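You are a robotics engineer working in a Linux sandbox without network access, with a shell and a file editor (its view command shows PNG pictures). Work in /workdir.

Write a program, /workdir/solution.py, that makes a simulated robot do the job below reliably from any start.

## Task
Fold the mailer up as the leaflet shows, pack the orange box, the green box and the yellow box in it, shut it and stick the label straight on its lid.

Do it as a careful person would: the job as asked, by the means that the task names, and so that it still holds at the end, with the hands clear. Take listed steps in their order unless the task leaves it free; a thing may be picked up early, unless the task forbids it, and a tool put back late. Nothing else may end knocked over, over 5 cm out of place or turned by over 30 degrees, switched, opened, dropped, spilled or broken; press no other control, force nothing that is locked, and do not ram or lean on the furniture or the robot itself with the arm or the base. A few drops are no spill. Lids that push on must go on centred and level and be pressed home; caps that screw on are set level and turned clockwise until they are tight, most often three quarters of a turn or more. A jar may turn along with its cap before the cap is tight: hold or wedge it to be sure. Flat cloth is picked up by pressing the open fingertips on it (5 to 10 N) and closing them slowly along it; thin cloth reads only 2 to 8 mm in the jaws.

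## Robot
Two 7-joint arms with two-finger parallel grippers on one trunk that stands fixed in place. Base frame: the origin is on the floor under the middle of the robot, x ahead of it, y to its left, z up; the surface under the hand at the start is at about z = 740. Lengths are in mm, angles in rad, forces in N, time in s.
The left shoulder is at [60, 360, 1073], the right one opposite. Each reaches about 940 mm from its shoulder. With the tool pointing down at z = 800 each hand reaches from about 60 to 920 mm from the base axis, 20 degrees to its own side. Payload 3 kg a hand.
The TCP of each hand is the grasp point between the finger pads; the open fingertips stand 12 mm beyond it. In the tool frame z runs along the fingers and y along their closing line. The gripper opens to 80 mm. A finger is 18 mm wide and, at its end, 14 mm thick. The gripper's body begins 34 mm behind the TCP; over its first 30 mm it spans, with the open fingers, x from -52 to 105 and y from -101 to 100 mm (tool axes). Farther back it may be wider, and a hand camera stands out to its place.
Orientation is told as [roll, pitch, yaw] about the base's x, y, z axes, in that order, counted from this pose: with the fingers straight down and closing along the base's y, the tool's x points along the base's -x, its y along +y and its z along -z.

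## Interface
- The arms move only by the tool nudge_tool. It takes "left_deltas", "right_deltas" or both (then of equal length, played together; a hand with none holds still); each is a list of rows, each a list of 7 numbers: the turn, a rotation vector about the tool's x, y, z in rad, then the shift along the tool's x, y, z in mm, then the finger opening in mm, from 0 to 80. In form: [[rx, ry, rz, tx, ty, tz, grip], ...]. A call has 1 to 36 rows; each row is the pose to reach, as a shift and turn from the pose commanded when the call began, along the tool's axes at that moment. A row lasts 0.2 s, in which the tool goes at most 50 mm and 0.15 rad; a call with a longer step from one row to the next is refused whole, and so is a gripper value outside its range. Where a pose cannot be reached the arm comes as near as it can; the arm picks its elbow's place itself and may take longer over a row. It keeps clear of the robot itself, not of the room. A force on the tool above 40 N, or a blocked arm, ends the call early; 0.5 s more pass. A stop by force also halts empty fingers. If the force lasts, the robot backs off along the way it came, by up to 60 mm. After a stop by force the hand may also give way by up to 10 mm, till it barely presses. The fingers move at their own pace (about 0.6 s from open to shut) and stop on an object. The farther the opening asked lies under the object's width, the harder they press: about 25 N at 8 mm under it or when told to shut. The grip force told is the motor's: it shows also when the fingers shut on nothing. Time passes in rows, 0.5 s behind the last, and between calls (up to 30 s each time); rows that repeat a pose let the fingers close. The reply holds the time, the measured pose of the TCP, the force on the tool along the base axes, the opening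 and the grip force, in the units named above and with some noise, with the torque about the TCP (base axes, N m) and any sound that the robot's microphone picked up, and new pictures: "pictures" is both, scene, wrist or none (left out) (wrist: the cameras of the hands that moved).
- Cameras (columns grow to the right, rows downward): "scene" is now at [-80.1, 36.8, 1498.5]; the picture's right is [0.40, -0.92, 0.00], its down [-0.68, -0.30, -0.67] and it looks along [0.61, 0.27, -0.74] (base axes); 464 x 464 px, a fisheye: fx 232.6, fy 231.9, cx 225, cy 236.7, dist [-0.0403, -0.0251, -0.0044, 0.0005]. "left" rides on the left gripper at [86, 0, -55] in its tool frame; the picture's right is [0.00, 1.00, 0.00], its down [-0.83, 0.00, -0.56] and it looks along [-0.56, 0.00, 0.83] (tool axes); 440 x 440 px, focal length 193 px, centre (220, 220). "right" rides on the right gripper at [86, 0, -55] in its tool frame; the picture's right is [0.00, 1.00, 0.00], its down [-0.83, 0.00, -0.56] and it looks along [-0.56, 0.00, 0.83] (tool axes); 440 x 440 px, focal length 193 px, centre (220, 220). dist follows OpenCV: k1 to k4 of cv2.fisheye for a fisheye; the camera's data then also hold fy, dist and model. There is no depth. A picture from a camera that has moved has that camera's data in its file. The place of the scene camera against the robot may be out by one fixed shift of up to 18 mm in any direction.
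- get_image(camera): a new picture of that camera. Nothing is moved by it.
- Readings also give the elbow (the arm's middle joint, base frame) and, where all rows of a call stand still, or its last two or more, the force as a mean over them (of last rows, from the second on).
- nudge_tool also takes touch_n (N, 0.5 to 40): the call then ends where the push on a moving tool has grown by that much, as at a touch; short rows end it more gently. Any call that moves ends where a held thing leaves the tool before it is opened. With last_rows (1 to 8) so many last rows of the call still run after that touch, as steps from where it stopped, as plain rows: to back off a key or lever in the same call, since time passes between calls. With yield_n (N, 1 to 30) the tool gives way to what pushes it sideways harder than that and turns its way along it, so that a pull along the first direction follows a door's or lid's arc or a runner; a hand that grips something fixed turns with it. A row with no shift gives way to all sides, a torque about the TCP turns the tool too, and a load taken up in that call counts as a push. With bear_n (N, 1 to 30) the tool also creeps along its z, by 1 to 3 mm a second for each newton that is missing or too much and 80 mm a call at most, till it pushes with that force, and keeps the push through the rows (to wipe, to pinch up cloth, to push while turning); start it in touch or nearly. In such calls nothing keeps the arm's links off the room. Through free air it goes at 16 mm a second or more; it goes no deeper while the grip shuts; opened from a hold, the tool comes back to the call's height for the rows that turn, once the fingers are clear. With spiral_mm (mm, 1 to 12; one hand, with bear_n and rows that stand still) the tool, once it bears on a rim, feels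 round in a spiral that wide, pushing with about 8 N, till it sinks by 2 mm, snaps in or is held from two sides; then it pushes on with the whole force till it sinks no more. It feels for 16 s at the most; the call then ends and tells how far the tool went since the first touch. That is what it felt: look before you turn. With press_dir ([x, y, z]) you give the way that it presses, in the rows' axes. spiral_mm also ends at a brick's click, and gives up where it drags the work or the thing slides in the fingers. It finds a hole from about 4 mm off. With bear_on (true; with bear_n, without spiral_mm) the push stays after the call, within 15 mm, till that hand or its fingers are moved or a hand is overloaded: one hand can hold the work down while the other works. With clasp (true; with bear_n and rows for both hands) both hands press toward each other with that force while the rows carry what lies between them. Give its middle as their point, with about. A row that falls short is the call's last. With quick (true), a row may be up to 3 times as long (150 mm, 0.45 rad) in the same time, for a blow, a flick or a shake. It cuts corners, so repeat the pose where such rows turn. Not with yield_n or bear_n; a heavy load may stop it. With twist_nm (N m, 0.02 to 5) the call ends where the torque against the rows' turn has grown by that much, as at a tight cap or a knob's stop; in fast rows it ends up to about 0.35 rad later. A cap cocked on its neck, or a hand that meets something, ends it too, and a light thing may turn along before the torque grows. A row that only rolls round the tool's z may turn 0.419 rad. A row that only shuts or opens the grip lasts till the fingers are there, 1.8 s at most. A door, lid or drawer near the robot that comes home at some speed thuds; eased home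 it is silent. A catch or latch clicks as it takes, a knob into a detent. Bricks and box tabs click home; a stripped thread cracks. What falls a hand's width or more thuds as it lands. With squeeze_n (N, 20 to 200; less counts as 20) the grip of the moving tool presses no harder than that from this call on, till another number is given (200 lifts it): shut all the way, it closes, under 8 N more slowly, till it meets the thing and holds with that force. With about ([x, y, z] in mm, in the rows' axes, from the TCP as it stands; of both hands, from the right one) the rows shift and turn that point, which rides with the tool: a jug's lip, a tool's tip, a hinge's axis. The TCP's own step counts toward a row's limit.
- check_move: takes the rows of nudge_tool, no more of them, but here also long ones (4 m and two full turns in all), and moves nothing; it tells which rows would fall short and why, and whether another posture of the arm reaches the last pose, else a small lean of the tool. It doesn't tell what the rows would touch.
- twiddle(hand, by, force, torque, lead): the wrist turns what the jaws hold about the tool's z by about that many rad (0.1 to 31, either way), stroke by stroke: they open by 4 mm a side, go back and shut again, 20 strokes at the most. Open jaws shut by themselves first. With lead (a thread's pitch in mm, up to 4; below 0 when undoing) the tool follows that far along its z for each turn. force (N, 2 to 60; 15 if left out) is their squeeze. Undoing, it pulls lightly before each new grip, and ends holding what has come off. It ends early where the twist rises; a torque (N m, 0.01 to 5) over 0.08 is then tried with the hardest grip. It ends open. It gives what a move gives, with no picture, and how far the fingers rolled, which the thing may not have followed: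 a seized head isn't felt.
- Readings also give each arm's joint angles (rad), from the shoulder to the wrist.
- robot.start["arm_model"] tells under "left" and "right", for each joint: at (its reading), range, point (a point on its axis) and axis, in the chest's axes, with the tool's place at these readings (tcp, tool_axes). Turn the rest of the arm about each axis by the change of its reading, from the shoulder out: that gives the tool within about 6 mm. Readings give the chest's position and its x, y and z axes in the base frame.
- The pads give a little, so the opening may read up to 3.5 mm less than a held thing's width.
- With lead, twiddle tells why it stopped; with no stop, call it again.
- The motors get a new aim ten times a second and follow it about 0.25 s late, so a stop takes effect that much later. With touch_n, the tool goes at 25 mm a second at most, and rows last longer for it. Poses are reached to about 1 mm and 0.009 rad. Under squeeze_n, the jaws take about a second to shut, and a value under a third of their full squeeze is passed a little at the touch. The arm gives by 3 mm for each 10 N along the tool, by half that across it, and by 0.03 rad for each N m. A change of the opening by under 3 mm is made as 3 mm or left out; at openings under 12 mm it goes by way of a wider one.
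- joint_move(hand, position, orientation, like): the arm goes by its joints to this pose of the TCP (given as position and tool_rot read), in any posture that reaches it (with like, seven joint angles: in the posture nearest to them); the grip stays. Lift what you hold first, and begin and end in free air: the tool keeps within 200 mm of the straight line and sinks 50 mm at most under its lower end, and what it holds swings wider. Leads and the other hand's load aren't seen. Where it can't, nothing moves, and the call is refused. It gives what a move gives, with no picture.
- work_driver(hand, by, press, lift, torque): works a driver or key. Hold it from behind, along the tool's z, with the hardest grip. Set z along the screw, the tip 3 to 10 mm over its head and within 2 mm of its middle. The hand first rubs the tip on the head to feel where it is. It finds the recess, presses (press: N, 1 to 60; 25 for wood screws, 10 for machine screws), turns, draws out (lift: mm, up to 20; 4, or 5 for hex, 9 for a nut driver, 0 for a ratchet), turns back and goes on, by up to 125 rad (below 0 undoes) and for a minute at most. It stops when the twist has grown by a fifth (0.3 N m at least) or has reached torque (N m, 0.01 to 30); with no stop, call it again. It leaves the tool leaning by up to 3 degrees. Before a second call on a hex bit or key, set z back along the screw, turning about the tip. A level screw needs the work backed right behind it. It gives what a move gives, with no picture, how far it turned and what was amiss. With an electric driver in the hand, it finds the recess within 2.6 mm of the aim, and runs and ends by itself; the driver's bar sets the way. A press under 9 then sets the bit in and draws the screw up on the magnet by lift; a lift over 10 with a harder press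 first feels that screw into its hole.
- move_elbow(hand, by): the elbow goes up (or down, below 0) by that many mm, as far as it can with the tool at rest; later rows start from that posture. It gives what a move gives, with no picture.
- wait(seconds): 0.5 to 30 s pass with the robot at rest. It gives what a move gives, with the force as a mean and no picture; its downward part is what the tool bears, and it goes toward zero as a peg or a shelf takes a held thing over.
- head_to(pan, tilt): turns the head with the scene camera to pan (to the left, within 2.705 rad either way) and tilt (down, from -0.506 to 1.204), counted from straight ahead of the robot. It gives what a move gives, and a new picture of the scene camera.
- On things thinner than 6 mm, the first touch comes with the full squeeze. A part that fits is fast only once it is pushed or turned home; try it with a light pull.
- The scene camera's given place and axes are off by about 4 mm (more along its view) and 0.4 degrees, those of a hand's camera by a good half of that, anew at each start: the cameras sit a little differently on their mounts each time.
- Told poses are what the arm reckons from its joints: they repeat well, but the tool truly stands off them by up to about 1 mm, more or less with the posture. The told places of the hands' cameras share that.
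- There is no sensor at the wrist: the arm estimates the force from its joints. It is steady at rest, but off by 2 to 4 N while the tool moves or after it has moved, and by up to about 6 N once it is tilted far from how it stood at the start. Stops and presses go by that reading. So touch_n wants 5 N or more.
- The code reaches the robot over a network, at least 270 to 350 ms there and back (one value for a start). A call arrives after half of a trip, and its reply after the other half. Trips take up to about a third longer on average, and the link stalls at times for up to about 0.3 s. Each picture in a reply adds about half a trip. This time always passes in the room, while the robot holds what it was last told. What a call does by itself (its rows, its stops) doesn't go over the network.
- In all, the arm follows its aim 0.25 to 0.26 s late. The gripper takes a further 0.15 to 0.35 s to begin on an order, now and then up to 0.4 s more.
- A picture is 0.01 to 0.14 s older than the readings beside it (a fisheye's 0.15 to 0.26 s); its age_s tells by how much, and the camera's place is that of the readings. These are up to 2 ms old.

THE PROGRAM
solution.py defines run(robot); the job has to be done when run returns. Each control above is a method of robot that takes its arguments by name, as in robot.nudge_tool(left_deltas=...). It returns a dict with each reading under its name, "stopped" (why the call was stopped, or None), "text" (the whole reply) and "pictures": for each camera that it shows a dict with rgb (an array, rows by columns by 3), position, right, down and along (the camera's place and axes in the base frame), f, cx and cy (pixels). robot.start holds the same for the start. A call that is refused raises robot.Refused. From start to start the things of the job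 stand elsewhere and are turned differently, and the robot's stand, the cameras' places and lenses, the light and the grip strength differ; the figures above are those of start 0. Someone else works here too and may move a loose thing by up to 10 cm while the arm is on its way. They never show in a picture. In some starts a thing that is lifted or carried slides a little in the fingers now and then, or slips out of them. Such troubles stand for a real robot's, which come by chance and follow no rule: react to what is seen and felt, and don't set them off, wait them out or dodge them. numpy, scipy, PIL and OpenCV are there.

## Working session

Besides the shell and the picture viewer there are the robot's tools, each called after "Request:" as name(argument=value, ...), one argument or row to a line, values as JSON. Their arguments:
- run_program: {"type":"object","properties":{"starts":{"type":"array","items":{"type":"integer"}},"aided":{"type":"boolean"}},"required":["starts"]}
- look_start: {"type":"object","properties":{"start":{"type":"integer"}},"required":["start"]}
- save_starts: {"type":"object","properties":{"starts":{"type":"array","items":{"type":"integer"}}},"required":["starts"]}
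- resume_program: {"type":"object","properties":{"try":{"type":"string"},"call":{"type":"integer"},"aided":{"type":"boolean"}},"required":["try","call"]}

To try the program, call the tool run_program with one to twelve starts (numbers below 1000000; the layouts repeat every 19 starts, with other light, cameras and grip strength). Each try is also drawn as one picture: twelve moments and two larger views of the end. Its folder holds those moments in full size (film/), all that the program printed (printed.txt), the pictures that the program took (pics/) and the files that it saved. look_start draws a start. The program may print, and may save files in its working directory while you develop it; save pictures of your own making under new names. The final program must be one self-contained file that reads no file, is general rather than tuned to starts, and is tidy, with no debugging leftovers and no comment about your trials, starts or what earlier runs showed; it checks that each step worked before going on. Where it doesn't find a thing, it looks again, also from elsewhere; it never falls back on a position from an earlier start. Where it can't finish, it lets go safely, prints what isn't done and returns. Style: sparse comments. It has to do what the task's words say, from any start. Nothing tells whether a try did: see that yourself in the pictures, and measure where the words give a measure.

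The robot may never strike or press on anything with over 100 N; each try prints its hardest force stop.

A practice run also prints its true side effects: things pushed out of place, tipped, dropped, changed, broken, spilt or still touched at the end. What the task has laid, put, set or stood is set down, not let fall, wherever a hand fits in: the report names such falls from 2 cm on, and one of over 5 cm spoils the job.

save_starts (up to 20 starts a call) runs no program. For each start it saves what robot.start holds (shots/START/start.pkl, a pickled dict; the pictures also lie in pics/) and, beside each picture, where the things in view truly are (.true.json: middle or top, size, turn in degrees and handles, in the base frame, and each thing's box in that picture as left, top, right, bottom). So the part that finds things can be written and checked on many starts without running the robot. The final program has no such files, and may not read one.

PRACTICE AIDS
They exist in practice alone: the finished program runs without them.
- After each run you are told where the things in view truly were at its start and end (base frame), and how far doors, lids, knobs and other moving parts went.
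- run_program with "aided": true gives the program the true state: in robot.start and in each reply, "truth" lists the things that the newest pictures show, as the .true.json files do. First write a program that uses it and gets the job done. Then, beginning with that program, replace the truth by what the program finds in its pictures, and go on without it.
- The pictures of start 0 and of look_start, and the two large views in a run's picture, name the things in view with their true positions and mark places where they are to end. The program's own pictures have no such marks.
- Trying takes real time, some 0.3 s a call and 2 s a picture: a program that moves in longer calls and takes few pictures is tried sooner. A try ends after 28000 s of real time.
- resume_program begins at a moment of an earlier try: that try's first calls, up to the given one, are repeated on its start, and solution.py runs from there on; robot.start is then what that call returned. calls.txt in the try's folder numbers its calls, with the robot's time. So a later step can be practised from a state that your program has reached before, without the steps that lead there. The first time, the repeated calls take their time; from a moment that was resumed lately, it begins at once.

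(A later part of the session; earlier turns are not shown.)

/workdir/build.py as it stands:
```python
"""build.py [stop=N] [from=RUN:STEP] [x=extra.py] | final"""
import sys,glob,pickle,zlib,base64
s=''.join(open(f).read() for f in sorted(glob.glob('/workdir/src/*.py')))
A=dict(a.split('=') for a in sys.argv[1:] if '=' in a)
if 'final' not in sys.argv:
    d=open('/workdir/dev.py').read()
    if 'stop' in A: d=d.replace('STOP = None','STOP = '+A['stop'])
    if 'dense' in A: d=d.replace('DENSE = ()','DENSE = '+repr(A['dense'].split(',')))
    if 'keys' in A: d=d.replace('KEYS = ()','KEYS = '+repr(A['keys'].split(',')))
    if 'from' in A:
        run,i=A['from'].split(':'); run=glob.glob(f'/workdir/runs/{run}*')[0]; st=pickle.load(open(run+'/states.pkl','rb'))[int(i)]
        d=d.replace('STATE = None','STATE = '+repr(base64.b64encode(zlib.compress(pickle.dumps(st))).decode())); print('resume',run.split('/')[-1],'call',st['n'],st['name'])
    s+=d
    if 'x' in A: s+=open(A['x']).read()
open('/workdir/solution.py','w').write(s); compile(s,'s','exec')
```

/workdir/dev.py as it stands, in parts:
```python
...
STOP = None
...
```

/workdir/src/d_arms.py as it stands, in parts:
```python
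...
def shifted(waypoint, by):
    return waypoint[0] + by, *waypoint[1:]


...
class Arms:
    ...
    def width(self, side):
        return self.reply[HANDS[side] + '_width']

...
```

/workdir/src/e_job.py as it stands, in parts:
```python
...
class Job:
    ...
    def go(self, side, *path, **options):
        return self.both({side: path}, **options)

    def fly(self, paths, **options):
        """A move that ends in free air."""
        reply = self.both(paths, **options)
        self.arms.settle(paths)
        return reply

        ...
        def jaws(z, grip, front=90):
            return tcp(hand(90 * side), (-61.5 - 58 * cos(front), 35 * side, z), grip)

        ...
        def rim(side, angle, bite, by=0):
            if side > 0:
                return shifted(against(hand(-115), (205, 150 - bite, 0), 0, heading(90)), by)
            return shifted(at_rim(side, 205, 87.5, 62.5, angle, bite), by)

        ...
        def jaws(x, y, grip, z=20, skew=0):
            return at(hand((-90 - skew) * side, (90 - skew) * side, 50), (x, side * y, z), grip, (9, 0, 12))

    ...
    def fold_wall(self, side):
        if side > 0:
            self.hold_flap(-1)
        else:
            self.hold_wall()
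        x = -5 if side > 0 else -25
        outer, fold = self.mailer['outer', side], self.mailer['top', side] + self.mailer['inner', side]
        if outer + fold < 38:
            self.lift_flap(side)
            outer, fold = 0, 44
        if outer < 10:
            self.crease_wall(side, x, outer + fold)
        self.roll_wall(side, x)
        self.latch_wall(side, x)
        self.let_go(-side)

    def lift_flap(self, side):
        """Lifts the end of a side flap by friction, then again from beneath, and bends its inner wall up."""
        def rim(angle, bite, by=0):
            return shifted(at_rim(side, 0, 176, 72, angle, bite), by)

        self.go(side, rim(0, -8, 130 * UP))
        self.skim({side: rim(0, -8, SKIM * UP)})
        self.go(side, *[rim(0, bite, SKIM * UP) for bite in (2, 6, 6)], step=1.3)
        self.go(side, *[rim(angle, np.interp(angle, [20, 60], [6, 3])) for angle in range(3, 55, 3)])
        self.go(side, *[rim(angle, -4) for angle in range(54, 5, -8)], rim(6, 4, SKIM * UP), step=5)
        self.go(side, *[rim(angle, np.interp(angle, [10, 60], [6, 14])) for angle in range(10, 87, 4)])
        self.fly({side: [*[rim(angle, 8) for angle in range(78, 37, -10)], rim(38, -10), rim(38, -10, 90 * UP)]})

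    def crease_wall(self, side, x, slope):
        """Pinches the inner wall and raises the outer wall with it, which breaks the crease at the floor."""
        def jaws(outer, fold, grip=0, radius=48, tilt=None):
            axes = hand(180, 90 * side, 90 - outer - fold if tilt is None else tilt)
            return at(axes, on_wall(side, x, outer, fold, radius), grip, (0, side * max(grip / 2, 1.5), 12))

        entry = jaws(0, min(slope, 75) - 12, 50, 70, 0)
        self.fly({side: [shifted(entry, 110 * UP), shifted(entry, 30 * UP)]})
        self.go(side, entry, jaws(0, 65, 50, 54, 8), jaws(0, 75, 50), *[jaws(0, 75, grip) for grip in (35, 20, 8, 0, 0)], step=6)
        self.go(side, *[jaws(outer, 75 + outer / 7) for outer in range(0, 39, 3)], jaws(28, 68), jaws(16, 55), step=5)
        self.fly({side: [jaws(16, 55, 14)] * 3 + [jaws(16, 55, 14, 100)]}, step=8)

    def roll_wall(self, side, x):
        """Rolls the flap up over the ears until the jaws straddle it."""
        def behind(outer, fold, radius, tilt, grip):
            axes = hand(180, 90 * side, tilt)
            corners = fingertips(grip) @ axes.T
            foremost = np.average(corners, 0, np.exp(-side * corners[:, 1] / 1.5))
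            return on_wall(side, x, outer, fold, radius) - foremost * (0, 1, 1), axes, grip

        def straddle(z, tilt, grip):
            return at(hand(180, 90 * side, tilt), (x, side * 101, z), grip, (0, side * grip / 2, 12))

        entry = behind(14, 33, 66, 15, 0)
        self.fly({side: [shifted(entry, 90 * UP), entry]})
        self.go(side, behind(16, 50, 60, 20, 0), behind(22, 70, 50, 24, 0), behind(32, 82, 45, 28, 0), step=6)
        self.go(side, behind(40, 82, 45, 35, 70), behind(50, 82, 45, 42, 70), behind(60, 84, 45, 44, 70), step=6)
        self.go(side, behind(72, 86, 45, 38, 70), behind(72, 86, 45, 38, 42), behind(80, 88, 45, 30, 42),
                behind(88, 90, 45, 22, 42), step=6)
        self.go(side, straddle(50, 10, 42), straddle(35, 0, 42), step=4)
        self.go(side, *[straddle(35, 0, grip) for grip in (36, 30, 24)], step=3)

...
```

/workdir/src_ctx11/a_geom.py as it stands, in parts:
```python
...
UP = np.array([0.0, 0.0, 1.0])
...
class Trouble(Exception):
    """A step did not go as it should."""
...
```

```bash
cd /workdir && cat > lt.sh <<'E'
#!/bin/bash
d=$(ls -d /workdir/runs/* | tail -1); sed 's/ t=[0-9]* \([a-z]\)[a-z_]*:/ \1/; s/ tilt 0//; s/ STOP stopped in row [0-9]* ([a-z ]*): the \([a-z]*\).*/ STOP-\1/' $d/log.txt | awk '/^ +T/ {print; next} /^ +[A-Z]|^==/ {print "\n" $0; next} {printf "%s |", $0}' | sed 's/  */ /g' | grep -v '^$' | cut -c1-${1:-230}
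E
./lt.sh | head -120
```

```text
== 8 fold and lock the left wall call 108
 ROOM left wall now 16 best (475.6,55.0,0.0) 23
109 p716 r[7] e=0.7,-0.8,-0.7 w=79.9 |110 p717 r[7] e=1.1,-0.8,6.1 w=79.9 rF=-3,-1,17 |111 p719 r[2] e=1.1,-0.8,9.0 w=79.9 rF=-5,-2,26 |112 l1054 l[4] e=-1.1,-0.5,-0.6 w=0.0 rF=-6,-1,27 | T (450.0,29.0,-1.0) rW=33.1
113 s741 l[4] e=-1.1,-0.3,0.0 w=0.0 rF=-5,-1,25 | T (450.0,29.0,-1.0) rW=33.1
114 s742 l[5] e=-0.7,-0.1,0.2 w=0.0 rF=-5,-1,26 | T (450.0,29.0,-1.0) rW=33.1
115 l1056 l[13] e=-0.8,5.4,-0.2 w=0.0 lF=-1,16,1 rF=-5,-3,26 | T (450.0,28.0,-1.0) rW=33.1
116 l1057 l[18] e=0.4,2.3,2.2 w=0.0 lF=-0,8,7 rF=-4,-5,26 | T (450.0,27.0,-1.0) lI=40.3 rW=33.1
117 l1058 l[18] e=-0.1,0.8,-0.0 w=0.0 lF=-1,5,2 rF=-5,-4,26 | T (450.0,27.0,-1.0) lI=15.3 rW=33.1
118 l1059 l[20] e=0.1,-0.2,-0.5 w=0.0 rF=-4,-4,25 | T (451.0,27.0,-1.0) tilt 1 lO=11.2 lI=56.8
119 l1060 l[8] e=-1.0,-0.5,-0.1 w=0.0 rF=-4,-3,26 | T (451.0,28.0,-1.0) lI=27.1 rW=33.1
120 c1069 l[15] e=0.2,-0.1,0.0 w=49.5 rF=-4,-3,26 | T (451.0,28.0,-1.0) lI=27.1
121 c1070 l[22] e=-0.3,-0.1,0.4 w=0.0 rF=-4,-3,26 | T (451.0,28.0,-1.0) lI=27.1
122 c1071 l[36] e=-0.2,0.2,0.2 w=0.0 rF=-4,-3,26 | T (451.0,28.0,-1.0) lI=27.0
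123 c1071 l[3] e=-0.0,-0.4,-0.0 w=0.0 rF=-4,-3,26 | T (451.0,28.0,-1.0) lI=27.0
124 c1072 l[10] e=0.5,0.5,0.1 w=14.0 rF=-3,-3,25 | T (451.0,28.0,-1.0) lI=27.0
125 r1086 l[4] e=-0.1,-0.8,0.2 w=0.0 rF=-4,-1,26 | T (451.0,28.0,-1.0) lI=27.0 rW=33.1
126 r1087 l[13] e=-0.8,-0.0,0.2 w=0.0 rF=-3,-2,26 | T (451.0,28.0,-1.0) lI=27.0
127 r1088 l[12] e=-1.1,-0.3,-0.7 w=69.8 rF=-4,-3,26 | T (451.0,28.0,-1.0) lI=25.9
128 r1089 l[12] e=-0.4,0.6,-0.5 w=41.8 rF=-2,-0,25 | T (451.0,28.0,-1.0)
129 r1091 l[10] e=-0.5,0.2,-0.5 w=41.8 rF=-3,-1,26 | T (451.0,28.0,-1.0)
130 r1092 l[3] e=-0.3,0.5,-0.9 w=23.8 rF=-3,-2,26 | T (451.0,28.0,-1.0)
131 l1099 l[7] e=-0.5,-0.5,-0.9 w=2.5 rF=-3,-1,26 | T (451.0,28.0,-1.0)
 WITHDRAW the wall is not in the jaws attempt:1319 <lambda>:1363 fold_wall:1046 latch_wall:1101
132 w756 l[13] e=-0.4,1.1,-0.4 w=16.6 rF=-2,-1,25 |133 w756 r[13] e=-1.8,0.8,-9.0 w=79.9 |134 o772 l[17] e=1.1,-1.1,0.2 w=79.9 r[17] e=-1.8,0.6,-8.6 w=79.9 |
 SEEN (450.1,25.5,-1.2) true (450.0,27.0,-1.0) ov=0.95 F=91/? B=85/? lFE=88/? lBE=80/84 lT=-30/? lI=60/26 rFE=90/91 rBE=92/89 rW=31/33 cpu 1.8
 ROOM left wall now 13 best (475.6,55.0,0.0) 23
135 p716 r[7] e=-0.0,0.4,-0.8 w=79.9 |136 p717 r[7] e=-0.1,-0.1,6.3 w=79.9 rF=-5,-0,20 |137 p719 r[2] e=-0.1,-0.1,8.4 w=79.9 rF=-6,-0,25 |138 l1054 l[4] e=-0.0,0.4,0.4 w=0.0 rF=-6,-0,25 | T (450.0,27.0,-1.0) lI=25.8 rW=33.1
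139 s741 l[4] e=-0.5,1.0,0.9 w=0.0 rF=-7,-0,26 | T (450.0,27.0,-1.0) lI=25.8 rW=33.1
140 s742 l[6] e=0.8,-0.4,-0.2 w=0.0 rF=-7,-0,26 | T (450.0,27.0,-1.0) lI=25.8 rW=33.1
141 l1056 l[13] e=1.2,4.2,1.6 w=0.0 lF=-3,14,6 rF=-5,-2,25 | T (451.0,26.0,-1.0) lI=27.8 rW=33.1
142 l1057 l[18] e=0.1,-0.6,-0.7 w=0.0 rF=-4,-1,25 | T (451.0,26.0,-1.0) lO=5.2 lI=43.2 rW=33.1
143 l1058 l[18] e=0.3,-0.6,0.1 w=0.0 rF=-5,-1,26 | T (451.0,26.0,-1.0) lI=27.2 rW=33.1
144 l1059 l[20] e=0.5,0.1,0.0 w=0.0 rF=-5,-2,25 | T (451.0,26.0,-1.0) tilt 2 lO=14.8 lT=10.0 lI=51.7
145 l1060 l[8] e=0.1,-1.3,-0.4 w=0.0 rF=-3,0,25 | T (451.0,26.0,-1.0) lI=27.1 rW=33.1
146 c1069 l[15] e=-0.1,-0.4,0.0 w=49.5 rF=-4,1,24 | T (451.0,26.0,-1.0) lI=27.1
147 c1070 l[22] e=-0.1,0.3,0.2 w=0.0 rF=-4,1,25 | T (451.0,26.0,-1.0) lI=27.1
148 c1071 l[36] e=-0.1,0.1,0.4 w=0.0 rF=-3,0,24 | T (451.0,26.0,-1.0) lI=27.1
149 c1071 l[3] e=0.2,-0.2,0.3 w=0.0 rF=-3,0,25 | T (451.0,26.0,-1.0) lI=27.1
150 c1072 l[10] e=-0.2,0.7,-0.1 w=14.0 rF=-4,1,25 | T (451.0,26.0,-1.0) lI=27.1
151 r1086 l[4] e=0.0,0.7,0.3 w=0.0 rF=-5,0,25 | T (451.0,26.0,-1.0) lI=27.1 rW=33.1
152 r1087 l[13] e=0.4,-1.0,-0.6 w=0.0 rF=-3,-0,24 | T (451.0,26.0,-1.0) lI=27.1
153 r1088 l[12] e=0.6,4.2,0.7 w=70.4 lF=-2,8,4 rF=-3,0,25 | T (451.0,26.0,-1.0) lI=29.5
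154 r1089 l[12] e=-0.2,-0.3,0.1 w=42.3 rF=-3,-0,24 | T (452.0,26.0,-1.0)
155 r1091 l[10] e=-0.2,-0.1,0.0 w=42.3 rF=-3,-0,24 | T (452.0,26.0,-1.0) B=83.4
156 r1092 l[3] e=0.6,-0.6,-0.3 w=24.3 rF=-3,-1,25 | T (452.0,26.0,-1.0) B=83.4
157 l1099 l[7] e=0.2,-0.4,-0.3 w=2.5 rF=-3,-1,24 | T (451.0,26.0,-1.0) B=83.4
 WITHDRAW the wall is not in the jaws attempt:1319 <lambda>:1363 fold_wall:1046 latch_wall:1101
158 w756 l[13] e=0.1,0.1,0.1 w=16.6 rF=-2,-1,24 |159 w756 r[13] e=-1.8,0.8,-7.6 w=79.9 |160 o772 l[16] e=0.5,-0.4,-0.1 w=79.9 r[16] e=-1.7,0.7,-7.9 w=79.9 |161 o775 l[4] e=-1.3,0.2,0.6 w=79.9 |162 u571 lq=-0.1,-0.3,-0.0,2.5,0.3,1.
 SEEN (450.7,23.3,-1.2) true (451.0,25.0,-1.0) ov=0.96 F=91/? B=85/? lFE=88/90 lBE=81/84 lT=-34/? lI=56/27 rFE=90/91 rBE=93/88 rW=31/33 cpu 1.8
 ROOM left wall now 10 best (475.6,55.0,0.0) 23
163 p716 r[7] e=-1.1,0.9,0.4 w=79.9 |164 p717 r[8] e=0.5,0.2,6.0 w=79.9 rF=-5,1,20 |165 p719 r[2] e=0.5,0.2,8.0 w=79.9 rF=-6,1,26 |166 l1054 l[4] e=-0.4,-0.2,0.3 w=0.0 rF=-5,1,25 | T (451.0,25.0,-1.0) lI=27.2 rW=33.1
167 s741 l[4] e=-0.4,0.1,0.7 w=0.0 rF=-6,1,25 | T (451.0,25.0,-1.0) lI=27.2 rW=33.1
168 s742 l[5] e=0.4,0.3,0.2 w=0.0 rF=-6,1,25 | T (451.0,25.0,-1.0) lI=27.2 rW=33.1
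169 l1056 l[13] e=0.5,3.4,1.9 w=0.0 lF=-1,12,5 rF=-6,-2,26 | T (451.0,24.0,-1.0) lI=28.7 rW=33.1
170 l1057 l[18] e=0.6,-0.1,0.1 w=0.0 rF=-5,-0,25 | T (451.0,24.0,-1.0) lO=5.0 lI=43.1 rW=33.1
171 l1058 l[18] e=0.2,0.2,0.2 w=0.0 rF=-6,-1,26 | T (452.0,24.0,-1.0) lI=27.9 rW=33.1
172 l1059 l[20] e=0.1,0.3,0.0 w=0.0 rF=-6,-1,26 | T (452.0,24.0,-1.0) tilt 3 lO=13.7 lT=9.7 lI=52.3 rO=2.6
173 l1060 l[8] e=1.0,0.2,-0.2 w=0.0 rF=-4,0,25 | T (452.0,24.0,-1.0) lI=28.3 rW=33.1
174 c1069 l[15] e=-0.5,-0.7,-0.1 w=49.5 rF=-5,-1,26 | T (452.0,24.0,-1.0) lI=28.3
175 c1070 l[21] e=0.1,0.3,0.2 w=0.0 rF=-5,-1,26 | T (452.0,24.0,-1.0) lI=28.3
176 c1071 l[36] e=-0.7,-0.0,0.3 w=0.0 rF=-5,-2,25 | T (452.0,24.0,-1.0) lI=28.3
177 c1071 l[3] e=-0.3,0.0,0.9 w=0.0 rF=-5,-2,26 | T (452.0,24.0,-1.0) lI=28.3
178 c1072 l[10] e=-0.3,0.3,0.5 w=14.0 rF=-3,-1,24 | T (452.0,24.0,-1.0) lI=28.3
179 r1086 l[4] e=0.3,0.9,-0.1 w=0.0 rF=-4,0,25 | T (452.0,24.0,-1.0) lI=28.3
180 r1087 l[13] e=-0.3,-1.1,0.6 w=0.0 rF=-3,0,24 | T (452.0,24.0,-1.0) lI=28.3
181 r1088 l[12] e=0.7,3.5,0.5 w=69.7 lF=-1,6,4 rF=-3,-1,24 | T (452.0,24.0,-1.0) lI=29.1
182 r1089 l[12] e=0.1,-0.5,-0.6 w=41.6 rF=-3,-1,25 | T (452.0,24.0,-1.0)
183 r1091 l[10] e=-0.2,-0.4,-0.5 w=41.6 rF=-3,-1,25 | T (452.0,24.0,-1.0)
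184 r1092 l[3] e=0.3,-1.1,-0.6 w=23.6 rF=-3,-1,26 | T (452.0,24.0,-1.0)
185 l1099 l[7] e=0.3,-0.4,-0.3 w=2.5 rF=-3,-1,25 | T (452.0,24.0,-1.0)
 WITHDRAW the wall is not in the jaws attempt:1319 <lambda>:1363 fold_wall:1046 latch_wall:1101
186 w756 l[13] e=-0.9,0.1,-0.6 w=16.6 rF=-3,-1,25 |187 w756 r[13] e=-1.1,0.0,-8.4 w=79.9 |188 o772 l[17] e=0.6,-0.3,0.4 w=79.9 r[17] e=-1.0,-0.1,-8.6 w=79.9 |
 SEEN (451.3,21.5,-1.2) true (451.0,23.0,-1.0) ov=0.96 F=90/? B=84/? lFE=88/? lBE=81/84 lT=-33/? lI=56/28 rFE=90/91 rBE=94/88 rW=31/33 cpu 1.9
 ROOM left wall now 9 best (475.6,55.0,0.0) 23
189 p716 r[7] e=0.1,-0.2,0.5 w=79.9 |190 p717 r[8] e=0.6,-0.5,6.0 w=79.9 rF=-4,-1,19 |191 p719 r[2] e=0.6,-0.5,8.4 w=79.9 rF=-6,-1,27 |192 l1054 l[4] e=-0.6,0.6,0.0 w=0.0 rF=-7,-1,28 | T (451.0,23.0,-1.0) lI=28.4 rW=33.0
193 s741 l[4] e=-0.9,0.7,0.3 w=0.0 rF=-6,-1,27 | T (451.0,23.0,-1.0) lI=28.4 rW=33.0
194 s742 l[5] e=0.0,-0.2,-0.5 w=0.0 rF=-5,-1,27 | T (451.0,23.0,-1.0) lI=28.4 rW=33.0
195 l1056 l[13] e=0.3,4.0,1.3 w=0.0 lF=-4,14,6 rF=-5,-1,27 | T (452.0,23.0,-1.0) lI=29.7 rW=33.0
196 l1057 l[18] e=0.3,-0.5,0.2 w=0.0 rF=-5,-1,27 | T (452.0,23.0,-1.0) lO=4.9 lI=44.3
197 l1058 l[18] e=0.8,-0.4,0.5 w=0.0 rF=-5,-1,27 | T (452.0,23.0,-1.0) lI=29.7 rW=33.0
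198 l1059 l[20] e=-0.0,-0.2,0.0 w=0.0 rF=-4,-1,26 | T (452.0,23.0,-1.0) tilt 2 lO=11.6 lT=9.6 lI=60.2
199 l1060 l[8] e=0.9,-1.4,-0.0 w=0.0 rF=-2,-0,26 | T (452.0,23.0,-1.0) lI=30.8 rW=33.0
200 c1069 l[15] e=-0.2,0.7,0.0 w=50.0 rF=-4,-2,29 | T (452.0,23.0,-1.0) lI=30.8
201 c1070 l[22] e=-0.5,-0.2,-0.1 w=0.0 rF=-3,-1,27 | T (452.0,23.0,-1.0) lI=29.5
202 c1071 l[36] e=-0.7,-0.0,-0.6 w=0.0 rF=-2,-1,27 | T (452.0,23.0,-1.0) lI=29.5
203 c1071 l[3] e=-0.6,0.4,-0.3 w=0.0 rF=-3,-1,27 | T (452.0,23.0,-1.0) lI=29.5
204 c1072 l[10] e=-0.9,0.1,-0.8 w=14.0 rF=-3,-2,27 | T (452.0,23.0,-1.0) lI=29.5
205 r1086 l[4] e=0.3,0.3,0.8 w=0.0 rF=-4,-2,28 | T (452.0,23.0,-1.0) lI=29.5
206 r1087 l[13] e=0.2,-0.1,-0.8 w=0.0 rF=-3,-1,28 | T (452.0,23.0,-1.0) lI=29.5
207 r1088 l[12] e=1.1,5.3,0.4 w=70.4 lF=2,9,6 rF=-2,-1,26 | T (452.0,23.0,-1.0) lI=31.9
208 r1089 l[12] e=0.1,-0.1,-0.8 w=42.3 rF=-2,-1,27 | T (452.0,23.0,-1.0)
209 r1091 l[10] e=0.6,0.2,-1.3 w=42.3 rF=-3,-2,28 | T (452.0,23.0,-1.0)
210 r1092 l[3] e=0.1,-0.3,-1.2 w=23.8 rF=-3,-1,27 | T (452.0,23.0,-1.0)
211 l1099 l[7] e=0.6,0.4,-1.1 w=2.5 rF=-3,-1,27 | T (452.0,23.0,-1.0)
 WITHDRAW the wall is not in the jaws attempt:1319 <lambda>:1363 fold_wall:1046 latch_wall:1101
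212 w756 l[13] e=-0.6,-0.8,-0.8 w=16.6 rF=-2,-1,28 |213 w756 r[13] e=-1.4,0.5,-9.3 w=79.9 |214 o772 l[17] e=2.0,-0.4,0.2 w=79.9 r[17] e=-1.6,0.4,-9.3 w=79.9 |
 SEEN (451.2,20.8,-1.2) true (451.0,22.0,-1.0) ov=0.96 F=90/? B=84/? lFE=88/? lBE=81/83 lT=-34/? lI=61/31 rFE=90/91 rBE=94/88 rW=31/33 cpu 1.9
 WITHDRAW the wall is not in the jaws run:1486 <lambda>:1337 attempt:1327 attempt:1319 <lambda>:1363 fold_wall:1046 latch_wall:1101
215 w756 r[13] e=0.3,-0.5,-0.1 w=79.9 |FAILED fold and lock the left wall the wall is not in the jaws |
```

```bash
cd /workdir && python3 - <<'E'
p='src/e_job.py'; s=open(p).read()
def rep(a,b,n=1):
    global s
    assert s.count(a)==n,(s.count(a),a); s=s.replace(a,b)
a=s.index('        outer, fold = self.mailer[\'outer\', side]'); b=s.index('        self.roll_wall(side, x)')
s=s[:a]+'''        outer, fold = self.mailer['outer', side], self.mailer['top', side] + self.mailer['inner', side]
        if outer + fold < 24:
            self.lift_flap(side)
        if outer < 10:
            self.crease_wall(side, x, np.clip(outer + fold, 26, 60))
'''+s[b:]
rep('''[rim(angle, np.interp(angle, [10, 60], [6, 14])) for angle in range(10, 87, 4)])
        self.fly({side: [*[rim(angle, 8) for angle in range(78, 37, -10)], rim(38, -10), rim(38, -10, 90 * UP)]})
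''','''[rim(angle, np.interp(angle, [10, 60], [6, 14])) for angle in range(10, 87, 4)])
        self.fly({side: [*[rim(angle, 8) for angle in range(78, 27, -10)], rim(28, -12), rim(28, -12, 90 * UP)]})
''')
a=s.index('        entry = jaws(0, min(slope'); b=s.index('    def roll_wall(')
s=s[:a]+'''        entry = jaws(0, slope - 12, 76, 77, 0)
        self.fly({side: [shifted(entry, 120 * UP), shifted(entry, 30 * UP)]})
        self.go(side, entry, jaws(2, max(slope - 12, 25), 70, 64, 0), jaws(7, 45, 56, 54, 5), jaws(12, 62, 40),
                *[jaws(12, 62, grip) for grip in (28, 16, 8, 0, 0)], step=6)
        if self.arms.width(side) < 1:
            raise Trouble('the inner wall is not in the jaws')
        self.go(side, *[jaws(outer, 55 + 0.6 * outer) for outer in range(14, 45, 3)], jaws(32, 66), jaws(20, 52), step=5)
        self.fly({side: [jaws(20, 52, 14)] * 3 + [jaws(20, 52, 14, 100)]}, step=8)

'''+s[b:]
open(p,'w').write(s)
s=open('build.py').read()
rep("    if 'keys' in A:","    if 'tries' in A: s=s.replace('for _ in range(4):\\n            trouble','for _ in range(%s):\\n            trouble'%A['tries'])\n    if 'keys' in A:")
open('build.py','w').write(s)
E
cat > lt.sh <<'E'
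#!/bin/bash
d=$(ls -d /workdir/runs/* | tail -1); sed 's/ t=[0-9]* \([a-z]\)[a-z_]*:[0-9]*/ \1/; s/ tilt 0//; s/ STOP stopped in row [0-9]* ([a-z ]*): the \([a-z]*\).*/ STOP-\1/; s/ w=0.0//; s/\[[0-9]*\]//g; s/\.0\([,)]\)/\1/g; s/ e=-\?[01]\.\?[0-9]\?,-\?[01]\.\?[0-9]\?,-\?[01]\.[0-9]//g' $d/log.txt | awk '/^ +T/ {print; next} /^ +[A-Z]|^==/ {print "\n" $0; next} {printf "%s |", $0}' | sed 's/  */ /g' | grep -v '^$' | cut -c1-${1:-230}
E
python3 build.py from=072_start1:8 stop=11 tries=1 dense=crease_wall,roll_wall,latch_wall,flatten_wing keys=lO,lT,lI,rO,rT,rI,B
```

```text
resume 072_start1 call 108 fold and lock the left wall
```

Request:
resume_program(
  try="072_start1",
  call=108,
  aided=true,
)

```text
start 1: the program ran to its end; ended at 762 s after 123 calls; force stops 0; side effects: none; picture: runs/077_start1/film.png
truly, at the start (base frame, mm): mailer middle [483.0, 99.0, 741.0], turned -61.0 degrees; orange box middle [537.0, -299.0, 756.0], turned -84.0 degrees; mailer inside top [486.0, 101.0, 743.0], turned -61.0 degrees; green box middle [621.0, -295.0, 756.0], turned -91.0 degrees; yellow box middle [705.0, -290.0, 756.0], turned -85.0 degrees; label middle [591.0, 443.0, 815.0], turned -96.0 degrees; mailer back wall middle [568.0, 147.0, 741.0], turned to -0.0 degrees (shut 90.0, open 0.0); mailer left back ear middle [507.0, 254.0, 741.0], turned to 0.0 degrees (shut 90.0, open 0.0); mailer lid middle [652.0, 195.0, 741.0], turned to -0.0 degrees (shut 90.0, open 0.0); mailer left lid wing middle [597.0, 294.0, 741.0], turned to 0.0 degrees (shut 90.0, open 0.0); service kit board middle [622.0, -295.0, 744.0], turned -87.0 degrees; mailer left outer wall middle [417.0, 217.0, 741.0], turned to 0.0 degrees (shut 90.0,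 open 0.0); mailer right back ear middle [627.0, 40.0, 741.0], turned to 0.0 degrees (shut 90.0, open 0.0); mailer right lid wing middle [708.0, 95.0, 741.0], turned to 0.0 degrees (shut 90.0, open 0.0); mailer left wall top middle [397.0, 252.0, 741.0], turned to 0.0 degrees (shut 90.0, open 0.0); mailer tuck flap middle [733.0, 240.0, 741.0], turned to -0.0 degrees (shut 90.0, open 0.0)
truly, at the end (base frame, mm): mailer middle [485.0, -15.0, 741.0], turned -63.0 degrees; orange box middle [537.0, -299.0, 756.0], turned -84.0 degrees; mailer inside top [489.0, -13.0, 743.0], turned -63.0 degrees; green box middle [621.0, -295.0, 756.0], turned -91.0 degrees; yellow box middle [705.0, -290.0, 756.0], turned -85.0 degrees; label middle [591.0, 443.0, 815.0], turned -96.0 degrees; mailer tuck flap middle [538.0, 12.0, 967.0], turned to -0.5 degrees (shut 90.0, open 0.0); mailer right lid wing middle [592.0, -89.0, 875.0], turned to -2.2 degrees (shut 90.0, open 0.0); mailer right inner wall middle [536.0, -115.0, 814.0], turned to 76.8 degrees (shut 90.0, open 0.0); mailer lid middle [539.0, 13.0, 874.0], turned to 0.9 degrees (shut 90.0, open 0.0); mailer right wall top middle [551.0, -145.0, 800.0], turned to 37.2 degrees (shut 90.0, open 0.0); mailer left lid wing middle [487.0, 114.0, 875.0], turned to 0.9 degrees (shut 90.0, open 0.0); mailer right front ear middle [498.0, -115.0, 777.0], turned to 89.1 degrees (shut 90.0, open 0.0); mailer right outer wall middle [541.0, -124.0, 769.0], turned to 49.2 degrees (shut 90.0, open 0.0); mailer front wall middle [430.0, -43.0, 778.0], turned to 90.1 degrees (shut 90.0, open 0.0); mailer back wall middle [540.0, 13.0, 778.0], turned to 90.0 degrees (shut 90.0, open 0.0)
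truly, parts that move: mailer back wall turns from 90 (shut) to 0 (open) degrees: -0 at the start, -0 to 90 on the way, 90 at the end; mailer left back ear turns from 90 (shut) to 0 (open) degrees: 0 at the start, 0 to 90 on the way, 90 at the end; mailer lid turns from 90 (shut) to 0 (open) degrees: -0 at the start, -0 to 1.4 on the way, 0.9 at the end; mailer left lid wing turns from 90 (shut) to 0 (open) degrees: 0 at the start, 0 to 1.3 on the way, 0.9 at the end; mailer left outer wall turns from 90 (shut) to 0 (open) degrees: 0 at the start, 0 to 90.4 on the way, 89.7 at the end; mailer right back ear turns from 90 (shut) to 0 (open) degrees: 0 at the start, 0 to 90 on the way, 89.7 at the end; mailer right lid wing turns from 90 (shut) to 0 (open) degrees: 0 at the start, -2.5 to 39.3 on the way, -2.2 at the end; mailer left wall top turns from 90 (shut) to 0 (open) degrees: 0 at the start, -0.6 to 80.9 on the way, 78 at the end
Stopped in 10 fold and lock the right wall: the tabs did not click
```

```bash
cd /workdir; ./lt.sh | head -90
```

```text
== 8 fold and lock the left wall call 108
 ROOM left wall now 16 best (475.6,55,0) 23
109 p r w=79.9 |110 p r e=1.1,-0.6,5.9 w=79.7 rF=-3,0,17 |111 p r e=1.1,-0.6,8.7 w=79.7 rF=-4,-0,25 |112 l l rF=-4,0,24 |113 s l rF=-5,-1,27 |114 s l rF=-4,-0,26 |115 l l e=0.2,4.9,-0.3 lF=-2,15,2 rF=-4,-4,25 |116 l l e=0.8,2.9,1.
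121 c l w=2.5 rF=-3,-5,25 | T (450,26,-1) lO=8.8 lT=11.2 lI=53.1
122 c l w=2.5 rF=-2,-3,24 | T (450,27,-1) lO=19.2 lT=5.8 lI=53.9
123 c l w=2.5 rF=-2,-4,24 | T (450,27,-1) lO=16.9 lT=4.7 lI=50.7
124 c l w=13.7 rF=-3,-4,25 | T (450,27,-1) lO=13.1 lI=36.7
125 r l rF=-3,-4,24 | T (450,27,-1) lO=13.1 lI=36.7
126 r l rF=-3,-4,25 | T (450,27,-1) lO=24.4 lT=10.4 lI=77.0
127 r l w=70.4 rF=-2,-3,24 | T (450,27,-1) lO=52.2 lT=10.3 lI=83.6
128 r l w=42.7 rF=-2,-2,24 | T (450,27,-1) lO=81.4 lT=8.8 lI=95.4
129 r l w=42.5 rF=-2,-3,24 | T (450,27,-1) lO=89.6 lT=9.2 lI=135.0
130 r l e=-0,-2.5,-0.1 w=25.0 STOP-held | T (450,28,-1) lO=90.1 lT=27.9 lI=130.8
131 r r e=2.3,-1.6,8.9 w=79.9 rF=-2,-3,25 | T (450,28,-1) B=84.4 lO=90.3 lT=25.9 lI=132.1
132 r l w=24.5 lF=-1,-4,0 rF=-1,-2,25 | T (450,28,-1) tilt 1 B=84.5 lO=90.3 lT=26.9 lI=132.6 rO=-2.9
133 l l w=8.6 rF=-1,-2,25 | T (450,28,-1) B=84.6 lO=90.4 lT=57.2 lI=122.3 rO=-2.6
134 l r w=79.9 | T (451,30,-1) B=84.6 lO=90.4 lT=57.9 lI=121.7
135 l r | T (451,30,-1) B=84.6 lO=90.4 lT=58.4 lI=121.2
136 l l w=14.0 | T (451,32,-1) B=84.4 lO=90.3 lT=49.7 lI=122.5
137 l r | T (444,32,-4) B=84.4 lO=90.3 lT=50.2 lI=123.0
138 l l w=14.8 | T (444,34,-5) B=84.5 lO=90.4 lT=55.7 lI=121.6
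139 l l e=1.8,-0.1,10.0 w=15.1 lF=-7,4,27 | T (444,34,-4) B=85.0 lO=90.3 lT=68.7 lI=109.5
140 l l w=13.9 STOP-held | T (444,34,-3) tilt 1 B=86.3 lO=90.3 lT=60.6 lI=118.2
141 l r | T (445,34,-3) tilt 1 B=86.7 lO=90.3 lT=59.6 lI=119.0
142 l l w=13.9 | T (444,35,-3) tilt 1 B=86.7 lO=90.3 lT=59.3 lI=119.1
143 l l w=14.0 | T (444,35,-3) tilt 1 B=86.7 lO=90.3 lT=59.5 lI=119.5
144 l l e=0.6,-0.5,8.7 w=15.1 lF=-7,6,23 heard: click, click | T (446,34,-3) B=87.2 lO=90.0 lT=80.3 lI=99.1
145 l l w=13.9 STOP-held | T (446,35,-2) tilt 2 B=88.8 lO=89.7 lT=80.9 lI=99.3
146 l r | T (446,35,-2) tilt 2 B=88.8 lO=89.7 lT=80.9 lI=99.3
147 l l w=13.9 | T (446,35,-2) tilt 2 B=88.8 lO=89.7 lT=80.9 lI=99.3
148 l l w=35.6 | T (446,33,-1) B=89.1 lO=89.7 lT=79.8 lI=99.6
149 l r | T (446,33,-1) B=89.1 lO=89.7 lT=79.8 lI=99.6
150 l r |151 o l w=79.9 r w=79.7 |
 SEEN (445.6,31.8,-1) true (446,33,-1) ov=0.96 F=91/? B=90/? lFE=84/? lBE=80/? lO=89/90 lT=69/80 lI=103/100 rFE=90/91 rBE=92/88 rW=34/36 cpu 0.8
== 9 flatten the right wing call 151
 ROOM right wall now 15 best (505.6,75,0) 30
152 p l | T (446,33,-1) B=89.1 lO=89.7 lT=79.8 lI=99.6
153 p l e=1,0.6,5.8 lF=-2,1,16 | T (446,33,-1) B=89.1 lO=90.0 lT=79.7 lI=99.7
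154 p l e=1.4,2.1,7.0 lF=-3,4,19 | T (446,33,-1) B=89.1 lO=90.3 lT=79.6 lI=99.7
155 f lF=-3,3,18 r w=55.8 | T (446,33,-1) B=89.1 lO=90.3 lT=79.6 lI=99.7
156 f lF=-2,2,16 r w=2.5 | T (447,32,0) B=89.0 lO=90.3 lT=79.5 lI=99.8
157 f lF=-0,1,13 r w=2.5 | T (449,30,0) B=89.4 lO=90.3 lT=79.5 lI=99.9
158 f lF=0,1,12 r w=29.5 | T (449,30,0) B=89.5 lO=90.2 lT=79.4 lI=99.9
159 l l | T (448,30,1) lO=89.7 lT=79.3 lI=100.0
160 o l w=79.7 r w=79.9 |
 SEEN (448.1,28.6,0.5) true (448,30,1) ov=0.96 F=91/? B=90/? lFE=83/? lBE=80/? lO=89/90 lT=69/79 lI=103/100 rFE=90/91 rBE=92/88 rW=-3/-2 cpu 0.4
== 10 fold and lock the right wall call 160
 ROOM right wall now 7 best (505.6,75,0) 30
161 d l w=36.2 r w=79.9 |162 d l w=2.5 |163 d l w=2.5 |164 d l w=13.7 |165 d l w=29.5 |166 d l e=-0.8,2,-0.4 w=29.5 |167 o l w=79.6 r w=79.9 |
 SEEN (504.7,75.2,0.2) true (505,76,0) ov=0.95 F=92/? B=90/? lFE=83/? lBE=81/? lO=89/90 lT=68/79 lI=103/100 rFE=90/91 rBE=92/88 cpu 0.3
 ROOM right wall now 30 best (505.6,75,0) 30
168 p l |169 p l e=0.6,0.9,4.9 lF=-2,1,13 |170 p l e=1,1.6,6.9 lF=-2,3,18 |171 l lF=-3,3,20 r |172 s lF=-2,3,18 r |173 s lF=-1,3,17 r |174 l lF=-1,6,17 r e=-0.1,-5.4,-0.8 rF=0,-14,0 |175 l lF=-2,6,17 r |176 l lF=-1,5,17 r rF=1,-5,
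180 c lF=1,1,12 r w=2.5 rF=0,4,0 | T (505,74,0) lO=90.3 lT=79.1 lI=100.2 rO=15.5 rT=20.7 rI=37.0
181 c lF=1,1,12 r w=2.5 | T (505,73,0) lO=90.3 lT=79.1 lI=100.3 rO=26.2 rT=17.5 rI=34.6
182 c lF=0,1,12 r w=2.5 | T (505,73,0) lO=90.3 lT=79.1 lI=100.3 rO=24.0 rT=15.4 rI=32.1
183 c lF=1,-0,12 r w=13.7 | T (505,73,0) B=89.5 lO=90.3 lT=79.1 lI=100.3 rT=10.7 rI=22.7
184 r lF=2,-1,10 r | T (505,72,1) B=89.5 lO=90.2 lT=79.0 lI=100.4 rO=16.7 rT=10.9 rI=23.1
185 r lF=1,-0,10 r | T (505,72,1) lO=90.3 lT=79.0 lI=100.4 rO=34.3 rT=26.4 rI=54.2
186 r lF=1,-0,10 r w=69.7 | T (505,72,0) lO=90.3 lT=79.0 lI=100.4 rO=63.9 rT=26.4 rI=57.1
187 r lF=2,-0,10 r w=41.8 | T (505,72,0) lO=90.3 lT=79.0 lI=100.4 rO=90.3 rT=29.0 rI=64.6
188 r lF=2,0,10 r w=42.5 rF=-1,-5,7 | T (505,72,0) lO=90.3 lT=79.0 lI=100.4 rO=90.3 rT=27.6 rI=113.1
189 r r w=23.6 STOP-held | T (505,73,0) lO=90.3 lT=78.8 lI=100.6 rO=90.1 rT=27.0 rI=131.7
190 r l e=0.7,1.2,3.9 lF=-3,1,13 | T (505,73,0) B=89.5 lO=90.3 lT=78.8 lI=100.6 rO=90.2 rT=26.8 rI=131.8
191 r lF=-3,2,13 r w=23.8 | T (505,73,0) B=89.5 lO=90.3 lT=78.7 lI=100.6 rO=90.3 rT=26.6 rI=131.8
192 l lF=-1,3,12 r w=8.8 | T (505,74,0) lO=90.3 lT=78.7 lI=100.6 rO=90.5 rT=54.3 rI=124.5
193 l lF=-1,2,13 r w=14.2 | T (505,73,0) lO=90.3 lT=78.7 lI=100.7 rO=90.3 rT=45.7 rI=125.3
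194 l lF=0,-0,13 r w=14.8 rF=-1,5,0 | T (505,72,0) lO=90.1 lT=78.7 lI=100.7 rO=90.4 rT=52.1 rI=123.8
195 l lF=1,-0,12 r e=1.1,1,9.5 w=15.1 rF=-6,-4,26 | T (505,72,0) B=89.6 lO=90.2 lT=78.7 lI=100.7 rO=90.3 rT=63.7 rI=113.5
196 l r w=13.9 STOP-held | T (505,71,0) lO=89.8 lT=78.6 lI=100.7 rO=90.3 rT=58.7 rI=119.5
197 l l e=1.6,0.3,3.9 lF=1,-1,14 | T (505,71,0) lO=89.7 lT=78.6 lI=100.8 rO=90.3 rT=58.3 rI=119.6
198 l lF=1,-1,14 r w=13.9 | T (505,71,0) lO=89.8 lT=78.6 lI=100.8 rO=90.3 rT=58.2 rI=119.7
199 l lF=1,-1,13 r w=14.0 | T (505,71,0) lO=89.7 lT=78.6 lI=100.8 rO=90.3 rT=58.4 rI=120.1
200 l lF=2,-2,13 r e=0.1,0.6,9.1 w=15.1 rF=-6,-5,23 | T (505,71,0) B=89.6 lO=89.7 lT=78.6 lI=100.8 rO=90.3 rT=68.7 rI=109.5
201 l r w=13.9 STOP-held | T (505,71,0) tilt 1 lO=89.8 lT=78.5 lI=100.8 rO=90.3 rT=60.6 rI=118.3
202 l l e=1.4,0,3.7 lF=1,0,13 | T (505,70,0) tilt 1 lO=90.0 lT=78.5 lI=100.8 rO=90.3 rT=60.4 rI=118.4
203 l lF=1,0,13 r w=13.9 | T (505,71,0) tilt 1 lO=90.0 lT=78.5 lI=100.8 rO=90.3 rT=60.4 rI=118.4
204 l lF=1,0,13 r w=14.0 | T (505,71,0) tilt 1 B=89.6 lO=90.2 lT=78.5 lI=100.8 rO=90.3 rT=57.4 rI=119.4
205 l lF=2,0,12 r e=0.5,-0.1,9.4 w=15.7 rF=-6,-6,24 | T (505,71,0) B=89.6 lO=89.8 lT=78.5 lI=100.9 rO=90.3 rT=67.8 rI=108.1
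206 l r w=13.9 STOP-held | T (505,71,0) tilt 1 lO=90.3 lT=78.5 lI=100.9 rO=90.2 rT=59.7 rI=117.3
207 l l e=1.3,0.5,3.4 lF=1,1,13 | T (505,71,0) tilt 1 lO=90.3 lT=78.4 lI=100.9 rO=90.2 rT=59.6 rI=117.4
208 l lF=1,1,14 r w=13.9 | T (505,71,0) tilt 1 lO=90.3 lT=78.4 lI=100.9 rO=90.2 rT=59.6 rI=117.4
209 l lF=0,0,14 r w=13.9 | T (505,70,0) tilt 1 lO=90.3 lT=78.4 lI=100.9 rO=90.3 rT=59.5 rI=118.4
210 l lF=2,-1,13 r e=-0.1,-0,9.2 w=15.5 rF=-7,-7,24 | T (505,70,0) B=89.6 lO=89.7 lT=78.4 lI=100.9 rO=90.3 rT=68.6 rI=108.4
211 l r w=13.9 STOP-held | T (505,70,0) tilt 1 lO=90.3 lT=78.4 lI=100.9 rO=90.2 rT=61.2 rI=116.7
212 l l e=1.2,0.7,3.0 lF=1,1,11 | T (505,70,0) tilt 1 lO=90.3 lT=78.4 lI=100.9 rO=90.2 rT=60.9 rI=117.0
213 l lF=1,2,11 r w=13.9 | T (505,70,0) tilt 1 lO=90.3 lT=78.4 lI=100.9 rO=90.2 rT=60.7 rI=117.2
214 l lF=1,0,11 r w=14.2 | T (505,70,0) tilt 1 lO=90.1 lT=78.3 lI=101.0 rO=90.3 rT=60.2 rI=119.2
215 l lF=2,0,10 r e=0.5,-0.1,8.6 w=15.5 rF=-4,-6,24 | T (505,70,0) B=89.6 lO=89.7 lT=78.3 lI=101.0 rO=90.3 rT=68.6 rI=110.3
216 l r w=13.9 STOP-held | T (505,70,0) tilt 2 lO=90.3 lT=78.3 lI=101.0 rO=90.3 rT=62.5 rI=117.3
217 l l e=1.2,1,2.9 lF=0,1,11 | T (504,70,0) tilt 2 lO=90.3 lT=78.3 lI=101.0 rO=90.3 rT=62.3 rI=117.4
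```

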